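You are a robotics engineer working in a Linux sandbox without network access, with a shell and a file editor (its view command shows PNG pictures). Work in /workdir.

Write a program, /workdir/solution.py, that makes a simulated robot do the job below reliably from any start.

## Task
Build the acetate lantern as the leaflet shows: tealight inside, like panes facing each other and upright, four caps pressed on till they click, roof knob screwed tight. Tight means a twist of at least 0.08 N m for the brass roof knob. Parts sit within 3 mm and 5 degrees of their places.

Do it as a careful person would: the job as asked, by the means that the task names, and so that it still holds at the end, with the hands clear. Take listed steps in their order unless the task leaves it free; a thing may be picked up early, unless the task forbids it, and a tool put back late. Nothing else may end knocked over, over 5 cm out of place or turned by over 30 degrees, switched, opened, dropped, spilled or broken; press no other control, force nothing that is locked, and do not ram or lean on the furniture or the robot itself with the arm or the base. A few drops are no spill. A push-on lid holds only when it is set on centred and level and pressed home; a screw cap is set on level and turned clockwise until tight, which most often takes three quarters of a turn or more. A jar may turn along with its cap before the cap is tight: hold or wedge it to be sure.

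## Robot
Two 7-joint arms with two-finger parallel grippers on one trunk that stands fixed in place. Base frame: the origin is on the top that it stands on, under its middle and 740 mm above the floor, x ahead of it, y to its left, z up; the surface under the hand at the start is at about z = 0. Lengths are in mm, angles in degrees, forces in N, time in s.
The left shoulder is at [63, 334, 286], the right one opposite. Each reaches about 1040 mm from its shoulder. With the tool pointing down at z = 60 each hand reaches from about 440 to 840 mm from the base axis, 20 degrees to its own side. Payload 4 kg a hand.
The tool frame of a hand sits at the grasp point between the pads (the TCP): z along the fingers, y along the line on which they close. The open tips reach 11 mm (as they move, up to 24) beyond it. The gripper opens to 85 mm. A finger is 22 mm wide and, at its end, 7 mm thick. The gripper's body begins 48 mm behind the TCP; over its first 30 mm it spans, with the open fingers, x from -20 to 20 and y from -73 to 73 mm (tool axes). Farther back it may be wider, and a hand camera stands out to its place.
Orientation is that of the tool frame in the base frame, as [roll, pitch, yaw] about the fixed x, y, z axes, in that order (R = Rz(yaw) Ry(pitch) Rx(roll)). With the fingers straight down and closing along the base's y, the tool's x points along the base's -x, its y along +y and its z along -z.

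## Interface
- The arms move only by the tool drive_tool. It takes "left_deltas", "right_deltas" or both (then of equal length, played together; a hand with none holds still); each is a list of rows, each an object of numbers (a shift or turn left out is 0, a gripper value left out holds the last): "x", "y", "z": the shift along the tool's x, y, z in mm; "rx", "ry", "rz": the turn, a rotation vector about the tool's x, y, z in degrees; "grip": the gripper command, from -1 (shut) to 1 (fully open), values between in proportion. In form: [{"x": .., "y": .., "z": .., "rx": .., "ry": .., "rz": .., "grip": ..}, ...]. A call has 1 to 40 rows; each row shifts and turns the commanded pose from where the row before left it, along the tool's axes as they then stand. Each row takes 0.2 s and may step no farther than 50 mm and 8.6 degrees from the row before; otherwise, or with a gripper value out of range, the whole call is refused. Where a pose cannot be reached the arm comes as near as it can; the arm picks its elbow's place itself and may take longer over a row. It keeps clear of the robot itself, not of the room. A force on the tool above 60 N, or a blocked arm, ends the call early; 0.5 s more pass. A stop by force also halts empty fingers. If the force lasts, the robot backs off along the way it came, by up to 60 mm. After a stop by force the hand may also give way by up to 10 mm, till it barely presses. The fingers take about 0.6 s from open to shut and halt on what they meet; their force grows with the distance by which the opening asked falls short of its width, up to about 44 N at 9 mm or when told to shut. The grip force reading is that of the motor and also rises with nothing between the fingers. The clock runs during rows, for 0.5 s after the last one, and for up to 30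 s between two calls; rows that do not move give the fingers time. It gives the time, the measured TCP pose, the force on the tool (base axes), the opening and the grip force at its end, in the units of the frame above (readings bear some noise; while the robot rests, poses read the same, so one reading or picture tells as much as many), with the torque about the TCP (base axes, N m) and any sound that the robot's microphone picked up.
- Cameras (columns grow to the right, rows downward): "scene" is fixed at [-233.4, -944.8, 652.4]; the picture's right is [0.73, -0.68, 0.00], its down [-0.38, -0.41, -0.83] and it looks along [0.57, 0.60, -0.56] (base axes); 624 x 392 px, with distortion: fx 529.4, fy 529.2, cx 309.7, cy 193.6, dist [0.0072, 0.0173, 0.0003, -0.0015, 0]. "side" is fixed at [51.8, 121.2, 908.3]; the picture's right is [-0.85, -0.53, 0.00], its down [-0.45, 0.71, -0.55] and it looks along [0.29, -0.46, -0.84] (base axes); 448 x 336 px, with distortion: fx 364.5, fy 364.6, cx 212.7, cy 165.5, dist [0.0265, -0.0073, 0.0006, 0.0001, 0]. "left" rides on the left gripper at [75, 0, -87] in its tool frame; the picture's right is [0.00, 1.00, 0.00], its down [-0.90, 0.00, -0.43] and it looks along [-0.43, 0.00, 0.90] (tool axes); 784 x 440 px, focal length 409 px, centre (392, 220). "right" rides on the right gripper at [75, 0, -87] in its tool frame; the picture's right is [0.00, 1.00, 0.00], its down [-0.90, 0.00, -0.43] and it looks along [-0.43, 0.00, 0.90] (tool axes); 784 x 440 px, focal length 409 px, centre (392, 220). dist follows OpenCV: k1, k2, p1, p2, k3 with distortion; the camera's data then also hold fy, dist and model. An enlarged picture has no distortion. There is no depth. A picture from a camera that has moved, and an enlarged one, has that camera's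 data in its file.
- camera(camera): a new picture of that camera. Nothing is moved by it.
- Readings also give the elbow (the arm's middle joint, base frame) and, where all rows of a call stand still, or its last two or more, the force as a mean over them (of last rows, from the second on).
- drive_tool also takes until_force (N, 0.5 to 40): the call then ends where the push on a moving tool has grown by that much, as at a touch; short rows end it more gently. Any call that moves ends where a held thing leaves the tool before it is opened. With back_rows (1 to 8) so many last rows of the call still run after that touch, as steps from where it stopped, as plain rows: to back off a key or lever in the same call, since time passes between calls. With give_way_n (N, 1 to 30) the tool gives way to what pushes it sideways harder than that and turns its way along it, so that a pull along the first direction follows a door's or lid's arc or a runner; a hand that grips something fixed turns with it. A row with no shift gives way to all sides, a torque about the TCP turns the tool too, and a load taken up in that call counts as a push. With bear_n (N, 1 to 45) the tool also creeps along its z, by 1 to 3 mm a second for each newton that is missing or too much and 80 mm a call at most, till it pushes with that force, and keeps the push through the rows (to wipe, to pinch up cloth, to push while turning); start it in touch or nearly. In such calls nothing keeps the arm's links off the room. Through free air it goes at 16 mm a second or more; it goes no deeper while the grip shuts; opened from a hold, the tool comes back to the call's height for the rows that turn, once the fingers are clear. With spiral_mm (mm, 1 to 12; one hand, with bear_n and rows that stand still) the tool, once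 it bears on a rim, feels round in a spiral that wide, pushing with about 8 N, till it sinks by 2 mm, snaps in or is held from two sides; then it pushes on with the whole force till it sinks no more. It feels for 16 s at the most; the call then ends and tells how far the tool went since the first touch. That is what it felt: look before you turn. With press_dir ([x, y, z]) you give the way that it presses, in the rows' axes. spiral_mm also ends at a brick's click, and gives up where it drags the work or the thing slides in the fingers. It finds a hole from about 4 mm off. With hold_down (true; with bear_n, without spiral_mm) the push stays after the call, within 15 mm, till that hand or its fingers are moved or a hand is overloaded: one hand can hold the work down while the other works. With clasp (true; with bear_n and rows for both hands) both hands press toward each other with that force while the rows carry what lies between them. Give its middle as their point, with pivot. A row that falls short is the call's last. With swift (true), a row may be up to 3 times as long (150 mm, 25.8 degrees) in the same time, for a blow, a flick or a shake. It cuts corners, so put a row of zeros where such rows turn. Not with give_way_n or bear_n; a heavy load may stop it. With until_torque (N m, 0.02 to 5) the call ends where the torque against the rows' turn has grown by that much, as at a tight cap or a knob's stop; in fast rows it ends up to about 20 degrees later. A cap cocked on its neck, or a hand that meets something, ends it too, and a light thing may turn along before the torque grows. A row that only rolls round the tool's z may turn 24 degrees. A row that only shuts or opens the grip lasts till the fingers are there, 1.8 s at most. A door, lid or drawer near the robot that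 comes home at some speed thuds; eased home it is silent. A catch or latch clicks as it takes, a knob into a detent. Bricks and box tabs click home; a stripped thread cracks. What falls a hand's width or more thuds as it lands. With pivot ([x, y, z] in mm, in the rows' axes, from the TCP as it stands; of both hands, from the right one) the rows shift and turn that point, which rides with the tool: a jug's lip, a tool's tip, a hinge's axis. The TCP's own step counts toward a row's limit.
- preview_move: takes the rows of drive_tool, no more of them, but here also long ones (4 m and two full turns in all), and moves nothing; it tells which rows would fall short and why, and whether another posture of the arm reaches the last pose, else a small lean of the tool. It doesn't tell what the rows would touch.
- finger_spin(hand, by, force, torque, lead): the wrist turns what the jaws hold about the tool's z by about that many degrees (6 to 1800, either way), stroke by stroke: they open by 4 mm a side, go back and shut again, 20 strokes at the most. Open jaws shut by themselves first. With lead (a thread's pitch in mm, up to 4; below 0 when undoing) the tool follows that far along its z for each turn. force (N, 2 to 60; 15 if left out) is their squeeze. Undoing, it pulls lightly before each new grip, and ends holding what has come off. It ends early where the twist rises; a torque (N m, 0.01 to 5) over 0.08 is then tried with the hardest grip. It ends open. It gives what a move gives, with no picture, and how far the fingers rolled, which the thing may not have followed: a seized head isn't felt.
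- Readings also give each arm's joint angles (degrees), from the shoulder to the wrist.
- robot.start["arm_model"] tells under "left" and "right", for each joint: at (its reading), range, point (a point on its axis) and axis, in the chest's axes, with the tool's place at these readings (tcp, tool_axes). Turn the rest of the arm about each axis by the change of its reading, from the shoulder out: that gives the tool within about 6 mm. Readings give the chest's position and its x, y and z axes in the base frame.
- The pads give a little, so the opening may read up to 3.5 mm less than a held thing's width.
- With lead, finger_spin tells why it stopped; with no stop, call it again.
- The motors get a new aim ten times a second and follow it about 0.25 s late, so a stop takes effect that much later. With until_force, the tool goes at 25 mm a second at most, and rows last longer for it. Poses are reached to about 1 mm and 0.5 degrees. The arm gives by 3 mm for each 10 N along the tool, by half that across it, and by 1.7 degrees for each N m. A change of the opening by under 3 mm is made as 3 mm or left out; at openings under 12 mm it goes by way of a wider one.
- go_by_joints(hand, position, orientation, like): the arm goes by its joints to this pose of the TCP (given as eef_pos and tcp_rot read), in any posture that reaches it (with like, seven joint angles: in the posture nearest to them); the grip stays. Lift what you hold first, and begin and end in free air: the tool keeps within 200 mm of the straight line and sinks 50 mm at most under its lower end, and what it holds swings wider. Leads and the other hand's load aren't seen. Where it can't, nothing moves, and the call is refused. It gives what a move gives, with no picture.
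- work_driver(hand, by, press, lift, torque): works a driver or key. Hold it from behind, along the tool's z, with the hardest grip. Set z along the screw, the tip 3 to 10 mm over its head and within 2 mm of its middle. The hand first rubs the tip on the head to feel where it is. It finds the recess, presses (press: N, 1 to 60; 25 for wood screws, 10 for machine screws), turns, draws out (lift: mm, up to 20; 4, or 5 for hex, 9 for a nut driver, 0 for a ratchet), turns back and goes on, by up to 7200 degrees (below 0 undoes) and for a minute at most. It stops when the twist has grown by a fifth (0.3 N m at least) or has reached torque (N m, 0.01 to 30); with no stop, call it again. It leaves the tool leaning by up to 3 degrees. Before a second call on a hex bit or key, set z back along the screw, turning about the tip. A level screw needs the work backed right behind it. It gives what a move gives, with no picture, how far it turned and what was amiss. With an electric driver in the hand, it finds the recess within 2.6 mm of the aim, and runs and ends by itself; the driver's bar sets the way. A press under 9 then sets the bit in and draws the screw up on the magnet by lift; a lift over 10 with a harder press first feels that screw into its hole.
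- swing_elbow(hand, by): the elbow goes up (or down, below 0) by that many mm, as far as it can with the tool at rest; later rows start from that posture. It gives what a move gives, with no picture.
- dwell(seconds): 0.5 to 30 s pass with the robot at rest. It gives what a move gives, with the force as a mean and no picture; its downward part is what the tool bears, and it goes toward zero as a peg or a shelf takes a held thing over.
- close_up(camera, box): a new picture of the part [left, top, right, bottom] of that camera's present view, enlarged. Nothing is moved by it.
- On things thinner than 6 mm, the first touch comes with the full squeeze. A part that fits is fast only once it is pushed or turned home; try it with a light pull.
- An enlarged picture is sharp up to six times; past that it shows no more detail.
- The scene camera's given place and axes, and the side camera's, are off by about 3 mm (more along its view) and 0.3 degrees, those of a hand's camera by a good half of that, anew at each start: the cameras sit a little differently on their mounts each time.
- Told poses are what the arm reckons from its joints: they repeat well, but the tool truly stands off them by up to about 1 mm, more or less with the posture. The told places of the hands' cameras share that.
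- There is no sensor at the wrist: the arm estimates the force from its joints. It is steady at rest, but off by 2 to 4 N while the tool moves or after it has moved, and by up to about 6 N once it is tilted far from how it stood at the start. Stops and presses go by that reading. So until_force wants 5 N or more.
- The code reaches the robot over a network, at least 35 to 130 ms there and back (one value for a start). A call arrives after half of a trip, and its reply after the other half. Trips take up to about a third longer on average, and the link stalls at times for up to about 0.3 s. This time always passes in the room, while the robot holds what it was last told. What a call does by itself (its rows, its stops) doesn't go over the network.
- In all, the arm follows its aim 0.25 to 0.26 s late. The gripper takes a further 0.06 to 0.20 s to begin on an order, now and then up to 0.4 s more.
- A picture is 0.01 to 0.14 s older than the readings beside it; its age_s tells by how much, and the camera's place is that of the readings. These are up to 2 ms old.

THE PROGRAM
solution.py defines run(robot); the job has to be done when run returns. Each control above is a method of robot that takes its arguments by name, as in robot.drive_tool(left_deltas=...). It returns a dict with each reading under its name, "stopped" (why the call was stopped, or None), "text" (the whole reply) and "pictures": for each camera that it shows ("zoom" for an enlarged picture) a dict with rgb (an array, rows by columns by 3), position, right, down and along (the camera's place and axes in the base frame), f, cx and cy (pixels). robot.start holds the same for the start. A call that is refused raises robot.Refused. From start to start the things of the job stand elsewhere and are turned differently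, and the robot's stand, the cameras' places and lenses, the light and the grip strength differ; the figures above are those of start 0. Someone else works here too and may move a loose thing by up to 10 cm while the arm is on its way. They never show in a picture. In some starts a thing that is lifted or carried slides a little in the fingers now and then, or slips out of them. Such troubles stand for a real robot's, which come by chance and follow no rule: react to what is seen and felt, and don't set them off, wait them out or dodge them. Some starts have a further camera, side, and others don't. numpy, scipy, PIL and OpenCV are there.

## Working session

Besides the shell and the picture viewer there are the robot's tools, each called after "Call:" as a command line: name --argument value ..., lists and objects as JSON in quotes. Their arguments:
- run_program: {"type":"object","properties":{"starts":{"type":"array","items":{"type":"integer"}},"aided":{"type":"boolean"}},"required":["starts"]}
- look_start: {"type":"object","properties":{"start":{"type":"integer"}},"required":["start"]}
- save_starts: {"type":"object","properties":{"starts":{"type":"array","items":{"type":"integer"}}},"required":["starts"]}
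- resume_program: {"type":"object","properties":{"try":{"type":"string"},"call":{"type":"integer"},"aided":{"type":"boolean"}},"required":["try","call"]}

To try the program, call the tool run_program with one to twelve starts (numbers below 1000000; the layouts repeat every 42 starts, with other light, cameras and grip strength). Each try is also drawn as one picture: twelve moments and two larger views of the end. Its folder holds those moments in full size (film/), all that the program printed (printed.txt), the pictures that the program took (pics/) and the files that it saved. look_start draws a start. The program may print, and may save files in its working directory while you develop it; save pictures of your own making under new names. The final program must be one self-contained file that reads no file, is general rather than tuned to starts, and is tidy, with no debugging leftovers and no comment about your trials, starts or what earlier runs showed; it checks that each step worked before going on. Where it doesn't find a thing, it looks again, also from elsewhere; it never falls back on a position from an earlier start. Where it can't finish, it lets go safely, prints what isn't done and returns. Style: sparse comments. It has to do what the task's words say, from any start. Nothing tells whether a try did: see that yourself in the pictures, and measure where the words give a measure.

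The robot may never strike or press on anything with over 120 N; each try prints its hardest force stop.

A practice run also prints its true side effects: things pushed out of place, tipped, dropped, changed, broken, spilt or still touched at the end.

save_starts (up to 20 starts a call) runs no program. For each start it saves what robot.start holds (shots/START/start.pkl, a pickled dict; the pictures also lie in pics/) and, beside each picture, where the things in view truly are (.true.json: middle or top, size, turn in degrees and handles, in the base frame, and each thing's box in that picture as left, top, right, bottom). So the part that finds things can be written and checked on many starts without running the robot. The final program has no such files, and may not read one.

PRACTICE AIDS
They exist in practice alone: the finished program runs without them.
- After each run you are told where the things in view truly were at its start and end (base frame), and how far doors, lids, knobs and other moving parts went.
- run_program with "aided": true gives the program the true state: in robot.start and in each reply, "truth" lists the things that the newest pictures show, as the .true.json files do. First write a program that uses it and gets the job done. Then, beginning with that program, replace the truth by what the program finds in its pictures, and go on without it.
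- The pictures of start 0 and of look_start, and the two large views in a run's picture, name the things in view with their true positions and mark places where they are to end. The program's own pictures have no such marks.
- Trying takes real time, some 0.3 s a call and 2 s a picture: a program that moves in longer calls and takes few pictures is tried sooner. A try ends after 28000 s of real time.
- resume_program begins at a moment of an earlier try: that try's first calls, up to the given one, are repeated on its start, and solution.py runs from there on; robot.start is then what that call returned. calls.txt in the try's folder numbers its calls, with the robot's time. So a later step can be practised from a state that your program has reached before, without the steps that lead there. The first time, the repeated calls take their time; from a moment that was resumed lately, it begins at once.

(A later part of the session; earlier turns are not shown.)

```bash
cd /workdir; cat dev/a_geom.py dev/b_shapes.py
```

```text
"""Builds the acetate lantern: tealight, posts, panes, top frame, caps, roof and knob.

Lengths are in mm and angles in degrees; poses are 4 x 4 matrices in the base frame.
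"""
import collections
import contextlib
import functools
import itertools
import re

import cv2
import numpy as np
from scipy.optimize import linear_sum_assignment
from scipy.spatial.transform import Rotation

UP = np.array([0.0, 0.0, 1.0])


class Trouble(Exception):
    """A step went wrong; it may be tried again."""


class Collision(Trouble):
    """A hand ran into something where the way seemed free."""


# ---------------------------------------------------------------- geometry

def rigid(shift=(0, 0, 0), turn=(0, 0, 0)):
    pose = np.eye(4)
    pose[:3, :3] = Rotation.from_rotvec(turn, degrees=True).as_matrix()
    pose[:3, 3] = shift
    return pose


def upright(x, y, z=0.0, yaw=0.0):
    return rigid((x, y, z), (0, 0, yaw))


def tool_pose(point, yaw, lean=0.0):
    """Fingers down, the camera towards yaw; a positive lean lowers the camera's side."""
    return upright(*point, yaw) @ rigid(turn=(0, lean, 0)) @ rigid(turn=(180, 0, 0))


def levelled(pose, z=None):
    return upright(*pose[:2, 3], pose[2, 3] if z is None else z, yaw_of(pose))


def raised(pose, by):
    return shifted(pose, UP * by)


def at_height(pose, z):
    return raised(pose, z - pose[2, 3])


def shifted(pose, by):
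    return rigid(by) @ pose


def inverse(pose):
    return np.linalg.inv(pose)


def carry(pose, points):
    return np.asarray(points, float) @ pose[:3, :3].T + pose[:3, 3]


def turn_of(pose):
    return Rotation.from_matrix(pose[:3, :3]).as_rotvec(degrees=True)


def yaw_of(pose):
    return np.degrees(np.arctan2(pose[1, 0], pose[0, 0]))


def lean_of(pose):
    return -np.degrees(np.arcsin(pose[2, 0]))


def tilt_of(pose):
    return np.degrees(np.arccos(min(1.0, abs(pose[2, 2]))))


def wrap(angle, period=360.0):
    return (angle + period / 2) % period - period / 2


def norm(vector):
    return np.linalg.norm(vector, axis=-1)


def apart(a, b):
    """Level distance between two poses."""
    return norm(a[:2, 3] - b[:2, 3])


def blend(a, b, share):
    return shifted(a @ rigid(turn=turn_of(inverse(a) @ b) * share), (b - a)[:3, 3] * share)


def between(a, b, step=45.0, turn=8.0):
    """Evenly spaced poses that lead from a to b."""
    count = max(1, int(np.ceil(max(norm((b - a)[:3, 3]) / step, norm(turn_of(inverse(a) @ b)) / turn))))
    return [blend(a, b, i / count) for i in range(1, count + 1)]


# ---------------------------------------------------------------- shapes

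class Solid:
    """A convex body, given as a stack of polygons."""

    def __init__(self, rings):
        rings = np.array(rings, float)
        levels, sides = rings.shape[:2]
        ahead = np.roll(rings, -1, axis=1)
        walls = np.cross(ahead[:-1] - rings[:-1], rings[1:] - rings[:-1]).reshape(-1, 3)
        self.normals = np.vstack([walls / norm(walls)[:, None], -UP, UP])
        self.offsets = (self.normals * np.vstack([rings[:-1].reshape(-1, 3), rings[0, 0], rings[-1, 0]])).sum(1)
        wall = np.arange(len(walls)).reshape(levels - 1, sides)
        below = np.vstack([np.full(sides, len(walls)), wall])
        above = np.vstack([wall, np.full(sides, len(walls) + 1)])
        self.edges = np.vstack([np.stack([rings, ahead], 2).reshape(-1, 2, 3),
                                np.stack([rings[:-1], rings[1:]], 2).reshape(-1, 2, 3)])
        self.faces = np.c_[np.r_[below.ravel(), wall.ravel()], np.r_[above.ravel(), np.roll(wall, 1, 1).ravel()]]
        self.sharp = (self.normals[self.faces[:, 0]] * self.normals[self.faces[:, 1]]).sum(1) < 0.5
        self.corners = rings.reshape(-1, 3)

    def outline(self, eye):
        facing = (self.normals @ eye > self.offsets)[self.faces]
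        return self.edges[(facing[:, 0] != facing[:, 1]) | (self.sharp & facing[:, 0])]

    def distance(self, points):
        return (points @ self.normals.T - self.offsets).max(-1)

    def hides(self, points, eye, margin):
        near = points @ self.normals.T - self.offsets - margin
        far = self.normals @ eye - self.offsets - margin
        cut = near / np.where(near == far, 1e-9, near - far)
        enter = np.where(near > 0, np.where(far > 0, 2.0, cut), 0.0).max(1)
        leave = np.where((near <= 0) & (far > 0), cut, 1.0).min(1)
        return enter < leave

    def skin(self, spacing):
        """Points along the edges."""
        points = np.vstack([np.linspace(a, b, int(norm(b - a) / spacing) + 2) for a, b in self.edges])
        return points[np.unique(np.round(points * 2 / spacing), axis=0, return_index=True)[1]]


def rectangle(xs, ys, z):
    (x0, x1), (y0, y1) = sorted(xs), sorted(ys)
    return [(x0, y0, z), (x1, y0, z), (x1, y1, z), (x0, y1, z)]


def square(half, z, x=0.0, y=0.0):
    return rectangle((x - half, x + half), (y - half, y + half), z)


def circle(radius, z, x=0.0, y=0.0, sides=24):
    angles = np.linspace(0, 2 * np.pi, sides, endpoint=False)
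    return np.c_[x + radius * np.cos(angles), y + radius * np.sin(angles), np.full(sides, z)]


def box(xs, ys, zs):
    return Solid([rectangle(xs, ys, z) for z in sorted(zs)])


def prism(*profile):
    return Solid([square(half, z) for half, z in profile])


def turned(*profile, sides=24):
    return Solid([circle(radius, z, sides=sides) for radius, z in profile])


def loop(polygon):
    polygon = np.array(polygon, float)
    return np.stack([polygon, np.roll(polygon, -1, 0)], 1)


def quarters(points):
    return [carry(upright(0, 0, 0, yaw), points) for yaw in (0, 90, 180, 270)]


class Shape:
    """Solids that fill a part, with the edges by which a camera knows it."""

    def __init__(self, name, solids, marks=(), drawn=None, painted=None, colour=None, symmetry=None, hold=None,
                 falls=()):
        self.name, self.solids, self.colour, self.symmetry, self.hold = name, solids, colour, symmetry, hold
        self.drawn = solids if drawn is None else drawn
        self.falls = falls          # the tilts at which it can lie
        self.marks = np.vstack([np.zeros((0, 2, 3)), *marks])
        self.corners = np.vstack([solid.corners for solid in solids])
        self.skin = np.vstack([solid.skin(8.0) for solid in solids])
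        self.height = self.corners[:, 2].max()
        self.radius = norm(self.corners[:, :2]).max()
        samples = np.random.default_rng(0).uniform(self.corners.min(0), self.corners.max(0), (500, 3))
        self.core = samples[np.min([solid.distance(samples) for solid in painted or solids], axis=0) < 0][:200]

    def lying(self, tilt):
        """The pose in which it lies at that tilt on z = 0, with its waist over the origin."""
        pose = rigid(turn=(0, tilt, 0)) @ upright(0, 0, -self.hold.waist)
        return raised(pose, -carry(pose, self.corners)[:, 2].min())

    def outline(self, eye):
        return np.vstack([self.marks] + [solid.outline(eye) for solid in self.drawn])


# how a part is gripped: its width there, the opening for the way down, the height of the finger tips,
# the height at which it is gripped when it has fallen over, and how far the grip is from its axis
Hold = collections.namedtuple("Hold", "width opening tips waist offset", defaults=[0.0, 0.0])


class Thing:
    def __init__(self, shape, pose):
        self.shape, self.pose = shape, pose

    @property
    def place(self):
        return self.pose[:3, 3]

    @property
    def middle(self):
        return carry(self.pose, UP * self.shape.height / 2)

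    @property
    def corners(self):
        return carry(self.pose, self.shape.corners)

    @property
    def fallen(self):
        return bool(self.pose[2, 2] < 0.9)

    def distance(self, points):
        local = carry(inverse(self.pose), points)
        return np.min([solid.distance(local) for solid in self.shape.solids], axis=0)

    def hides(self, points, eye, margin):
        back = inverse(self.pose)
        local, eye = carry(back, points), carry(back, eye)
        return np.any([solid.hides(local, eye, margin) for solid in self.shape.solids], axis=0)


PITCH = 48.0            # posts and panes stand this far from the lantern's middle
DECK = 25.0             # top of the base
SOCKET = 12.0           # depth of a post's socket
POST_LENGTH = 114.0     # without its pin
EAVES = DECK - SOCKET + POST_LENGTH
CORNERS = np.array(quarters((PITCH, PITCH, 0)))

BASE = Shape("base", [prism((67.8, 5), (67.8, DECK)), turned((22.3, DECK), (22.3, 32.3))],
             [loop(circle(19.8, 32.3))] + [loop(square(9.7, DECK, x, y)) for x, y, _ in CORNERS],
             colour="brown", symmetry=90, hold=Hold(44.6, 58, 26.5))
TEALIGHT = Shape("tealight", [turned((18, 0), (19, 1), (19, 18.8), (18, 20)),
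                              turned((3.2, 20), (4.6, 24.5), (3.2, 31), (0.7, 36), sides=12)],
                 colour="white", hold=Hold(38, 52, 9.5, 10), falls=(90, 140))
POST = Shape("post", [prism((8.95, 0), (8.95, POST_LENGTH)), turned((3.92, POST_LENGTH), (3.92, 125), sides=16),
                      turned((2.6, 125), (2.6, 131.5), (1.6, 133), sides=16)],
             quarters([((8.95, y, SOCKET), (8.95, y, POST_LENGTH)) for y in (-1.55, 1.55)]
                      + [((8.95, y, POST_LENGTH), (5, y, POST_LENGTH)) for y in (-1.55, 1.55)]),
             colour="brown", symmetry=90, hold=Hold(18, 32, 78, 85), falls=(90,))
PANE_BARS = [((-42.25, 42.25), zs) for zs in ((0, 11), (90, 101))] + [((31.3 * s, 42.25 * s), (0, 101)) for s in (-1, 1)]
PANES = {colour: Shape(colour + " pane", [box((-42.25, 42.25), (-0.95, 0.95), (0, 101))],
                       [loop([(x, y, z) for x, z in ((-31.3, 11), (31.3, 11), (31.3, 90), (-31.3, 90))])
                        for y in (-0.95, 0.95)],
                       painted=[box(xs, (-0.95, 0.95), zs) for xs, zs in PANE_BARS],
                       colour=colour, symmetry=180, hold=Hold(2, 20, 68)) for colour in ("green", "red")}
FRAME = Shape("top frame", [box((-64, 64), (33, 64), (0, 10)), box((-64, 64), (-64, -33), (0, 10)),
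                            box((33, 64), (-64, 64), (0, 10)), box((-64, -33), (-64, 64), (0, 10))],
              [loop(square(33, z)) for z in (0, 10)] + [loop(circle(5, 10, x, y, 12)) for x, y, _ in CORNERS],
              drawn=[prism((64, 0), (64, 10))], colour="brown", symmetry=90, hold=Hold(31, 45, 1.5, offset=48.5))
CAP = Shape("cap", [turned((8.5, 0.3), (8.5, 10), (7.7, 13), (5.3, 15.6), (2, 17))],
            [loop(circle(4, 0.3, sides=12))], colour="gold", hold=Hold(17, 29, 2, 7), falls=(90, 125, 160))
ROOF = Shape("roof", [prism((37, 7), (37, 10), (11, 34)), prism((32, 0), (32, 7)), prism((9.7, 34), (9.7, 49.8)),
                      turned((3, 49.8), (3, 59.8), (2.2, 60.6), sides=12)],
             quarters([((37, 37, 10), (11, 11, 34)), ((37, -37, 10), (37, 37, 10))]),
             colour="copper", symmetry=90, hold=Hold(20, 33, 36, 8.5), falls=(124,))
KNOB = Shape("knob", [turned((12.8, 0.3), (12.8, 16.3), (6.5, 20)),
                      turned((6.5, 20), (7.3, 24), (6.3, 26), (2, 30), sides=16)],
             [loop(circle(3.3, 0.3, sides=12))], colour="gold", hold=Hold(25.2, 39, 3, 9), falls=(90, 125))
POST_RACK = Shape("post rack", [box((-91.6, 91.6), (-21.8, 21.8), (0, 21.7))], colour="pine", symmetry=180)
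PANE_RACK = Shape("pane rack", [box((-89.8, 89.8), (-50.9, 50.9), (0, 20))], colour="pine", symmetry=180)
TOPS = {BASE: DECK, FRAME: 10.0, POST_RACK: 21.7, PANE_RACK: 20.0}
RACKS = {POST_RACK: ([POST], [upright(x, 0, 6) for x in (-69, -23, 23, 69)]),
         PANE_RACK: (list(PANES.values()), [upright(x, 0, 5, 90) for x in (-72, -24, 24, 72)])}
ARM_BASE = Shape("arm base", [turned((58, 0), (58, 340), sides=12)])
UPPER_ARM = Shape("upper arm", [turned((73, 240), (73, 720), sides=12)])     # with the room that the arms keep apart
POLE = Shape("pole", [Solid([circle(24, z, 26 - 0.26 * z, sides=8) for z in (100, 700)]),
                      box((-130, 76), (-27, 27), (85, 106)), turned((51, 0), (51, 42), (42, 58), sides=12),
                      turned((28, 58), (28, 85), sides=8)])
WALLS = Shape("walls", [box((735, 900), (-900, 900), (0, 900)), box((-100, 900), (735, 900), (0, 900))])


def leaflet(y0, y1):
    half = (y1 - y0) / 2
    return Thing(Shape("leaflet", [Solid([rectangle((x, 120), (-half, half), z) for x, z in ((-60, 0), (72, 280))])]),
                 upright(600, y0 + half))


# the hand camera in the tool frame: columns are the picture's right, its down and the view
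MOUNT = rigid((75.0, 0.0, -86.75)) @ rigid(turn=(0, 0, 90)) @ rigid(turn=(-25.5, 0, 0))
FOCAL, PICTURE = 409.2, np.array([784.0, 440.0])
PAD_EDGES = np.array([((9.07, 43.3, 11), (9.07, 49, 11)), ((7, 42.6, 11.57), (-7, 42.6, 11.57)),
                      ((-10.84, 42.6, 6), (-10.84, 42.6, -24)), ((11, 44.1, 8), (11, 44.1, -25)),
                      ((11, 49.2, 8), (11, 49.2, -25)), ((11, 45, -25.8), (11, 49, -25.8))])
OPEN_PADS = Shape("pads", [box((-1, 1), (-1, 1), (-90, -88))], [PAD_EDGES, PAD_EDGES * [1, -1, 1]], drawn=[])


def finger_tip(opening):
    """How far the finger tips reach beyond the TCP."""
    return np.sqrt(57.15 ** 2 - (opening / 2 - 5.4) ** 2) - 32.9


@functools.lru_cache(maxsize=None)
def fingers(opening):
    half, tip = opening / 2, finger_tip(opening)
    solids = []
    for side in (-1, 1):
        def span(inner, outer):
            return side * inner, side * outer
        solids += [box((-11, 11), span(half, half + 7), (tip - 38, tip)),
                   box((-9, 9), span(half + 7, half + 13), (tip - 38, tip - 6)),
                   Solid([rectangle((-20, 20), span(4, max(67, half + 31)), -72),
                          rectangle((-19, 19), span(half, half + 33), tip - 45)]),
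                   box((-18, 18), span(half, half + 16), (tip - 45, tip - 37))]
    return Shape("fingers", solids)


@functools.lru_cache(maxsize=None)
def hand(opening):
    return Shape("hand", fingers(opening).solids + [
        box((-20, 20), (-67, 67), (-88, -66)), box((-20, 20), (-20, 20), (-66, -48)),
        turned((39, -142), (39, -88), sides=8), turned((48, -340), (48, -142), sides=8),
        box((-58, -30), (-16, 16), (-122, -85)), box((68, 104), (-16, 16), (-116, -78)),
        box((40, 83), (-49, 49), (-176, -134))])
```

```bash
cd /workdir; cat dev/c_vision.py dev/c2_find.py
```

```text
# ---------------------------------------------------------------- fitting shapes to pictures

class View:
    """A hand camera's picture, with the tool's pose at that moment."""

    def __init__(self, picture, tool, mount, opening, grey=None, load=None):
        self.rgb, self.grey = picture["rgb"], grey
        self.smooth = cv2.GaussianBlur(self.rgb.astype(np.float32), (0, 0), 0.7)
        self.f, self.centre = picture["f"], np.array([picture["cx"], picture["cy"]]) - 0.5
        self.size = np.array(self.rgb.shape[1::-1])
        self.tool, self.opening = tool, opening
        self.fingers = Thing(fingers(round(opening)), tool)
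        self.nearby = [self.fingers] + ([Thing(load.shape, load.pose)] if load else [])
        self.camera = self.tool @ mount
        self.eye = self.camera[:3, 3]

    def depth(self, points):
        return (points - self.eye) @ self.camera[:3, 2]

    def project(self, points):
        local = (np.asarray(points, float) - self.eye) @ self.camera[:3, :3]
        return self.centre + self.f * local[..., :2] / np.maximum(local[..., 2:], 1e-3)

    def inside(self, pixels, margin=0):
        return ((pixels >= margin) & (pixels <= self.size - 1 - margin)).all(-1)

    def ground(self, pixels, height):
        """Where the rays through pixels meet a level plane."""
        flat = (np.asarray(pixels, float) - self.centre) / self.f
        rays = flat @ self.camera[:3, :2].T + self.camera[:3, 2]
        return self.eye + rays * (height - self.eye[2]) / np.minimum(rays[..., 2:], -1e-3)

    def sample(self, image, pixels):
        return cv2.remap(image, pixels.astype(np.float32), None, cv2.INTER_LINEAR, borderMode=cv2.BORDER_REPLICATE)

    def clear(self, points, others, margin=1.0):
        """Which points are in the picture and behind nothing."""
        seen = self.inside(self.project(points), 3)
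        for thing in others:
            if seen.any() and np.ptp(np.clip(self.project(carry(thing.pose, thing.shape.corners)), 0, self.size),
                                     axis=0).all():
                seen[seen] = ~thing.hides(points[seen], self.eye, margin)
        return seen


BLANK = {"rgb": np.zeros((110, 196, 3), np.uint8), "f": FOCAL / 4, "cx": 98, "cy": 55}


def edge_points(thing, view, others):
    """Points on the thing's edges that the view should show, and the edges' directions, in the thing's frame."""
    eye = carry(inverse(thing.pose), view.eye)
    edges = thing.shape.outline(eye)
    ends = view.project(carry(thing.pose, edges))
    lengths = np.minimum(norm(ends[:, 1] - ends[:, 0]), 1500)
    lengths /= np.clip(lengths.sum() / 50, 2, 5)
    marks = np.arange(0.5, lengths.sum())
    which = np.searchsorted(np.cumsum(lengths), marks)
    share = (np.cumsum(lengths)[which] - marks) / lengths[which]
    along = edges[which, 1] - edges[which, 0]
    points = edges[which, 0] + along * share[:, None]
    world = carry(thing.pose, points)
    seen = view.clear(world, others)
    seen[seen] = ~thing.hides(world[seen], view.eye, -0.05)
    return points[seen], along[seen] / norm(along[seen])[:, None]


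def edge_profiles(thing, view, others, frame, span):
    """For each expected edge point: the contrast and the rise in brightness across it, how it moves (px) with
    shifts along and turns about the frame's axes, and how far (px) it may be off."""
    points, along = edge_points(thing, view, others)
    if not len(points):
        return np.zeros((0, 2 * span + 1)), np.zeros((0, 2 * span + 1)), np.zeros((0, 6)), np.zeros(0)
    points, along = carry(thing.pose, points), along @ thing.pose[:3, :3].T
    pixels = view.project(points)
    tangent = view.project(points + 0.1 * along) - pixels
    tangent /= norm(tangent)[:, None] + 1e-12
    normal = tangent[:, ::-1] * [1, -1]
    axes = frame[:3, :3].T
    moves = list(axes) + [np.cross(np.radians(axis), points - frame[:3, 3]) for axis in axes]
    slopes = np.stack([((view.project(points + 0.01 * move) - pixels) * normal).sum(1) * 100 for move in moves], 1)
    line = pixels[:, None] + normal[:, None] * np.arange(-span - 1, span + 2)[:, None]
    colours = np.mean([view.sample(view.smooth, line + tangent[:, None] * k) for k in (-2, 0, 2)], axis=0)
    light = colours.sum(-1) + 1
    return (norm(colours[:, 2:] - colours[:, :-2]), (light[:, 2:] - light[:, :-2]) / (light[:, 2:] + light[:, :-2]),
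            slopes, np.hypot(0.4, 0.12 * view.f / view.depth(points)))


def fit(group, views, doubt, search=None, others=(), frame=None, nearby=None):
    """Moves a group of things as one until their edges lie on the views' edges; returns the share that was found.

    doubt: how far each of x, y, z and the turns about them may be off, in frame (the first thing's if left out).
    search: {index: range} of those that are scanned first.
    nearby: how many of the fingers and their load hide the group (both if left out).
    """
    doubt, total = np.r_[doubt, 0.7] + 1e-4, np.zeros(7)     # the last is how far bright spreads into dark (px)
    blockers = list(dict.fromkeys([*group, *others]))
    pivot = np.eye(4) if frame is None else inverse(group[0].pose) @ frame

    def gather(span):
        parts = [edge_profiles(thing, view, view.nearby[:nearby] + [t for t in blockers if t is not thing],
                               group[0].pose @ pivot, span) for view in views for thing in group]
        return [np.concatenate(arrays) for arrays in zip(*parts)]

    def nudge(change):
        axes = group[0].pose @ pivot
        move = axes @ rigid(change[:3], change[3:6]) @ inverse(axes)
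        for thing in group:
            thing.pose = move @ thing.pose

    if search:
        slopes = gather(1)[2]
        if len(slopes) < 12:
            return 0.0
        rates = np.percentile(np.abs(slopes), 90, axis=0)
        span = int(min(90, norm(np.array([rates[i] * reach for i, reach in search.items()])) + 3))
        contrast, _, slopes, _ = gather(span)
        axes = [np.linspace(-search[i], search[i], 2 * int(min(15, search[i] * rates[i] / 1.5 + 1)) + 1)
                if i in search else [0.0] for i in range(6)]
        coarse = max(rates[i] * (axes[i][1] - axes[i][0]) for i in search)
        grid = np.stack(np.meshgrid(*axes), -1).reshape(-1, 6).astype(np.float32)
        merit = cv2.dilate((contrast / (contrast + 12)).astype(np.float32), np.ones((1, int(coarse / 2) * 2 + 1)))
        merit = cv2.GaussianBlur(merit, (5, 1), 1.0)
        scores = np.zeros(len(grid))
        for k in range(0, len(slopes), max(1, len(slopes) // 300)):
            scores += merit[k, np.clip(grid @ slopes[k].astype(np.float32) + span + 0.5, 0, 2 * span).astype(int)]
        total[:6] = grid[np.argmax(scores * (1 - 0.002 * ((grid / doubt[:6]) ** 2).sum(1)))]
        nudge(total)

    share = 0.0
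    for width in (3.0, 1.6, 1.0):
        contrast, rise, slopes, error = gather(7)
        if len(slopes) < 12:
            return 0.0
        left, middle, right = contrast[:, :-2], contrast[:, 1:-1], contrast[:, 2:]
        peak = (middle > left) & (middle >= right) & (middle > 5)
        offsets = np.arange(-6, 7) + peak * 0.5 * (left - right) / np.minimum(left - 2 * middle + right, -1e-6)
        strength, rows = peak * middle / (middle + 15), np.arange(len(slopes))
        change = np.zeros(7)
        for _ in range(6):
            near = strength * np.exp(-0.5 * ((offsets - (slopes @ change[:6])[:, None]) / width) ** 2)
            best, weights = near.argmax(1), near.max(1)
            share = float((weights > 0.15).mean())
            # points along one edge err alike, so together they count for no more than a few dozen
            weights *= min(1, 40 / (weights.sum() + 1e-9)) / error ** 2
            design = np.c_[slopes, rise[rows, best + 1]]
            change = np.linalg.solve(design.T @ (design * weights[:, None]) + np.diag(doubt ** -2),
                                     design.T @ (weights * offsets[rows, best]) - total / doubt ** 2)
        total[:6] += change[:6]
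        nudge(change)
    return share


# ---------------------------------------------------------------- finding things on the table

CELL = 2.0
CHART = np.stack(np.meshgrid(np.arange(-40, 630, CELL), np.arange(-900, 760, CELL), [0.0]), -1)[:, :, 0]
FAR_SIDE = 575.0
# against the table's grey: the range of a colour's hue (degrees) and of its strength
COLOURS = {"brown": (18, 47, 0.2, 0.66), "pine": (47, 64, 0.24, 0.55), "gold": (63, 88, 0.42, 9),
           "copper": (42, 62, 0.62, 9), "red": (-25, 28, 0.22, 9), "green": (82, 180, 0.12, 9)}


def cell_of(points):
    return np.clip(np.round((points - CHART[0, 0])[..., 1::-1] / CELL), 0, np.array(CHART.shape[:2]) - 1).astype(int)


def grey_of(views):
    """The logarithm of the table's colour in one camera."""
    level = np.log(np.vstack([view.smooth[::4, ::4].reshape(-1, 3) for view in views]) + 4)
    level = level[np.ptp(level, axis=1) < 0.18]
    light = level.mean(1)
    return np.median(level[abs(light - np.percentile(light, 70)) < 0.15], axis=0)


def colours_of(view):
    """A mask for each colour, and one of the bare table."""
    level = np.log(view.smooth + 4) - view.grey
    warm, yellow, light = level[..., 0] - level[..., 1], level[..., 1] - level[..., 2], level.mean(-1)
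    hue, strength = np.degrees(np.arctan2(yellow, warm)), np.hypot(warm, yellow)
    masks = {name: (a <= hue) & (hue < b) & (c <= strength) & (strength < d) for name, (a, b, c, d) in COLOURS.items()}
    small = cv2.resize(np.clip(light * 100 + 150, 0, 255).astype(np.uint8), None, fx=160 / view.f, fy=160 / view.f)
    backing = cv2.resize(cv2.medianBlur(small, 33), light.shape[::-1]) / 100 - 1.5
    masks["white"] = (strength < 0.2) & (light > -0.25) & (light + 2 * np.clip(warm, 0, 0.04) > backing + 0.14)
    busy = cv2.morphologyEx(light, cv2.MORPH_GRADIENT, np.ones((3, 3))) > 0.1
    masks["bare"] = (strength < 0.075) & (light > -0.5) & ~busy
    return masks


def silhouette(view, things):
    mask = np.zeros(view.size[::-1], np.uint8)
    for thing in things:
        for solid in thing.shape.solids:
            points = carry(thing.pose, solid.corners)
            points = points[view.depth(points) > 12]
            if len(points) > 2:
                cv2.fillConvexPoly(mask, cv2.convexHull(np.round(view.project(points) * 8).astype(np.int32)), 1, shift=3)
    return mask


def agreement(thing, views, others=(), nearby=None):
    """The share of a thing that shows in its colour, less that share of a band round it."""
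    others = [other for other in others if other is not thing]
    points, sums = carry(thing.pose, thing.shape.core), np.zeros(3)
    for view in views:
        seen = view.clear(points, view.nearby[:nearby] + others, 0)
        if seen.any():
            colour, body = colours_of(view)[thing.shape.colour], silhouette(view, [thing])
            width = int(4 * view.f / max(view.depth(thing.middle), 60)) * 2 + 1
            alike = silhouette(view, [view.fingers] + [t for t in others if t.shape.colour == thing.shape.colour])
            band = cv2.dilate(body, np.ones((width, width))) > body + alike
            columns, rows = np.round(view.project(points[seen])).astype(int).T
            sums += colour[rows, columns].sum(), seen.sum(), colour[band].sum() * seen.sum() / (band.sum() + 20)
    return (sums[0] - sums[2]) / (sums[1] + 5)


def footing(thing):
    """An upright frame under a thing's waist, turned as the thing is."""
    if not thing.fallen:
        return levelled(thing.pose)
    waist, axis = carry(thing.pose, UP * thing.shape.hold.waist), thing.pose[:3, 2]
    return upright(*waist[:2], thing.corners[:, 2].min(), np.degrees(np.arctan2(axis[1], axis[0])))


def floor_under(point, things):
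    """The height of the highest flat top that is under a point."""
    heights = [thing.place[2] + TOPS[thing.shape] for thing in things if thing.shape in TOPS and not thing.fallen
               and thing.distance(np.r_[point[:2], thing.place[2] + TOPS[thing.shape] - 1]) < 0]
    return max([0.0] + heights)


class Chart:
    """Several views, merged into maps of the table."""

    def __init__(self, views):
        self.views, self.known = views, []
        self.cover([])

    def cover(self, things, colour=None):
        """Leaves out what these and the things before them hide, or only those of one colour."""
        self.known += things
        covers = [thing for thing in self.known if colour is None or thing.shape.colour in (colour, None)]
        self.open = [silhouette(view, view.nearby + covers) == 0 for view in self.views]
        self.layers = {}

    def layer(self, colour, z):
        """For each cell at that height: how many views show the colour, and how many show the cell."""
        if (colour, z) not in self.layers:
            self.layers[colour, z] = np.zeros((*CHART.shape[:2], 2), np.float32)
            for view, seen in zip(self.views, self.open):
                plane = np.array([[view.f, 0, view.centre[0]], [0, view.f, view.centre[1]], [0, 0, 1]])
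                plane = plane @ view.camera[:3, :3].T @ np.c_[CELL * np.eye(3, 2), CHART[0, 0] + UP * z - view.eye]
                image = np.dstack([colours_of(view)[colour] & seen, seen]).astype(np.float32)
                self.layers[colour, z] += cv2.warpPerspective(image, plane, CHART.shape[1::-1],
                                                              flags=cv2.INTER_LINEAR | cv2.WARP_INVERSE_MAP)
        return self.layers[colour, z]

    def candidates(self, shape, rest, count):
        """The likeliest poses of a shape that rests as given, anywhere on the chart and turned any way."""
        corners = carry(rest, shape.corners)
        low, high = corners[:, 2].min(), corners[:, 2].max()
        levels = max(1, min(3, int((high - low) / 12)))
        heights = np.round(low + (high - low) * (np.arange(levels) + 0.6) / (levels + 0.1))
        reach = int(norm(corners[:, :2]).max() / CELL) + 4
        patch = CHART[:2 * reach + 1, :2 * reach + 1] - CHART[reach, reach]
        period = 360 if rest[2, 2] < 0.9 else shape.symmetry or 1
        best, best_yaw = np.zeros(CHART.shape[:2]), np.zeros(CHART.shape[:2])
        for yaw in np.arange(0, period, np.clip(200 / reach, 4, 30)):
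            thing, score = Thing(shape, upright(0, 0, 0, yaw) @ rest), 0
            bodies = np.float32([thing.distance(patch + UP * z) < 0 for z in heights])
            for z, body in zip(heights, bodies):
                band = cv2.dilate(body, np.ones((7, 7))) - cv2.dilate(body, np.ones((3, 3)))
                inner, outer = (cv2.filter2D(self.layer(shape.colour, z), -1, mask / (mask.sum() + 1e-6))
                                for mask in (body, band))
                score += body.sum() / bodies.sum() * (inner[..., 0] / (inner[..., 1] + 0.3)
                                                      - 0.7 * outer[..., 0] / (outer[..., 1] + 0.3))
            best_yaw[score > best] = yaw
            best = np.maximum(best, score)
        best[CHART[..., 0] > FAR_SIDE] = 0
        for _ in range(count):
            cell = np.unravel_index(best.argmax(), best.shape)
            if best[cell] > 0.2:
                yield Thing(shape, upright(*CHART[cell], best_yaw[cell]) @ rest)
                best[norm(CHART - CHART[cell]) < reach * CELL * 0.7] = 0

    def prove(self, thing):
        """Fits a candidate to the views; tells how well edges and colour bear it out."""
        start, trials = thing.pose, []
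        for reach in (2, 7):
            thing.pose = start
            turn = reach * bool(thing.shape.symmetry or thing.fallen)
            share = fit([thing], self.views, (reach, reach, 0, 0, 0, turn), {0: reach, 1: reach, 5: turn}, self.known,
                        footing(thing))
            trials.append((min(share, agreement(thing, self.views, self.known) + 0.3), thing.pose))
        merit, thing.pose = max(trials, key=lambda trial: trial[0])
        thing.proof = merit, agreement(thing, self.views, self.known) #dbg
        return merit

    def pick(self, wanted, candidates, spurned=(), least=0.55):
        """Takes the best proven candidates that stand apart, as many of each shape as are still wanted."""
        def merit(thing):
            doubts = sum(other.shape is thing.shape and norm(other.middle - thing.middle) < 12 for other in spurned)
            return self.prove(thing) - 0.15 * doubts

        found = []
        for score, thing in sorted(((merit(thing), thing) for thing in candidates), key=lambda entry: -entry[0]):
            crowded = any(min(other.distance(thing.middle), thing.distance(other.middle)) < 3 for other in found)
            log("   cand", thing.shape.name, ps(thing.pose), np.array(thing.proof), score, crowded) #dbg
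            if score > least and wanted[thing.shape] > 0 and not crowded:
                wanted[thing.shape] -= 1
                found.append(thing)
        self.cover(found)
        return found

    def search(self, wanted, shapes, spurned=()):
        """Things that stand on the table."""
        return self.pick(wanted, [thing for shape in shapes if wanted[shape] > 0
                                  for thing in self.candidates(shape, np.eye(4), wanted[shape] + 4)], spurned)

    def strays(self, wanted, shape, spurned):
        """Things of a shape that have fallen over or landed on something."""
        self.cover([], shape.colour)
        floors = {0.0} | {round(t.place[2] + TOPS[t.shape]) for t in self.known if t.shape in (BASE, FRAME)}
        candidates = []
        for floor, rest in itertools.product(floors, [np.eye(4), *map(shape.lying, shape.falls)]):
            for thing in self.candidates(shape, raised(rest, floor), wanted[shape] + 3):
                under = floor_under(thing.middle, self.known)
                if abs(under - floor) < 13 and all(other.distance(thing.middle + UP * (under - floor)) > 0 for other in self.known):
                    candidates.append(Thing(shape, raised(thing.pose, under - floor)))
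        return self.pick(wanted, candidates, spurned)

    def leaflets(self):
        """Boards that lean back, wherever the table's far side is not bare."""
        far = CHART[0, :, 0] > 530
        counts = self.layer("bare", 0)[:, far]
        unknown = counts[..., 0] < 0.5 * counts[..., 1]
        for thing in self.known:
            unknown &= thing.distance(CHART[:, far] + UP * 8) > 12
        busy = (unknown.sum(1) > 2) | ((counts[..., 1] > 0.5).mean(1) < 0.3)
        busy = cv2.morphologyEx(np.pad(busy, 1).astype(np.uint8), cv2.MORPH_CLOSE, np.ones((15, 1))).ravel()
        ends = CHART[0, 0, 1] + CELL * np.flatnonzero(np.diff(np.r_[0, busy[1:-1], 0])).reshape(-1, 2)
        return [leaflet(*ys) for ys in ends if np.ptp(ys) > 60]

    def racked(self, wanted, rack, spurned):
        """The posts or panes that stand in a rack."""
        self.known.remove(rack)
        shapes, slots = RACKS[rack.shape]
        found = self.pick(wanted, [Thing(shape, rack.pose @ slot) for shape in shapes for slot in slots], spurned, 0.38)
        self.cover([rack])
        return found

    def clutter(self):
        """The cells at which neither the table nor a known thing shows."""
        counts = self.layer("bare", 0)
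        unknown = counts[..., 0] < 0.4 * counts[..., 1] + 0.1
        for thing in self.known:
            unknown &= norm((CHART - thing.middle)[..., :2]) > (thing.shape.radius + 8) * bool(thing.shape.colour)
        return unknown
```

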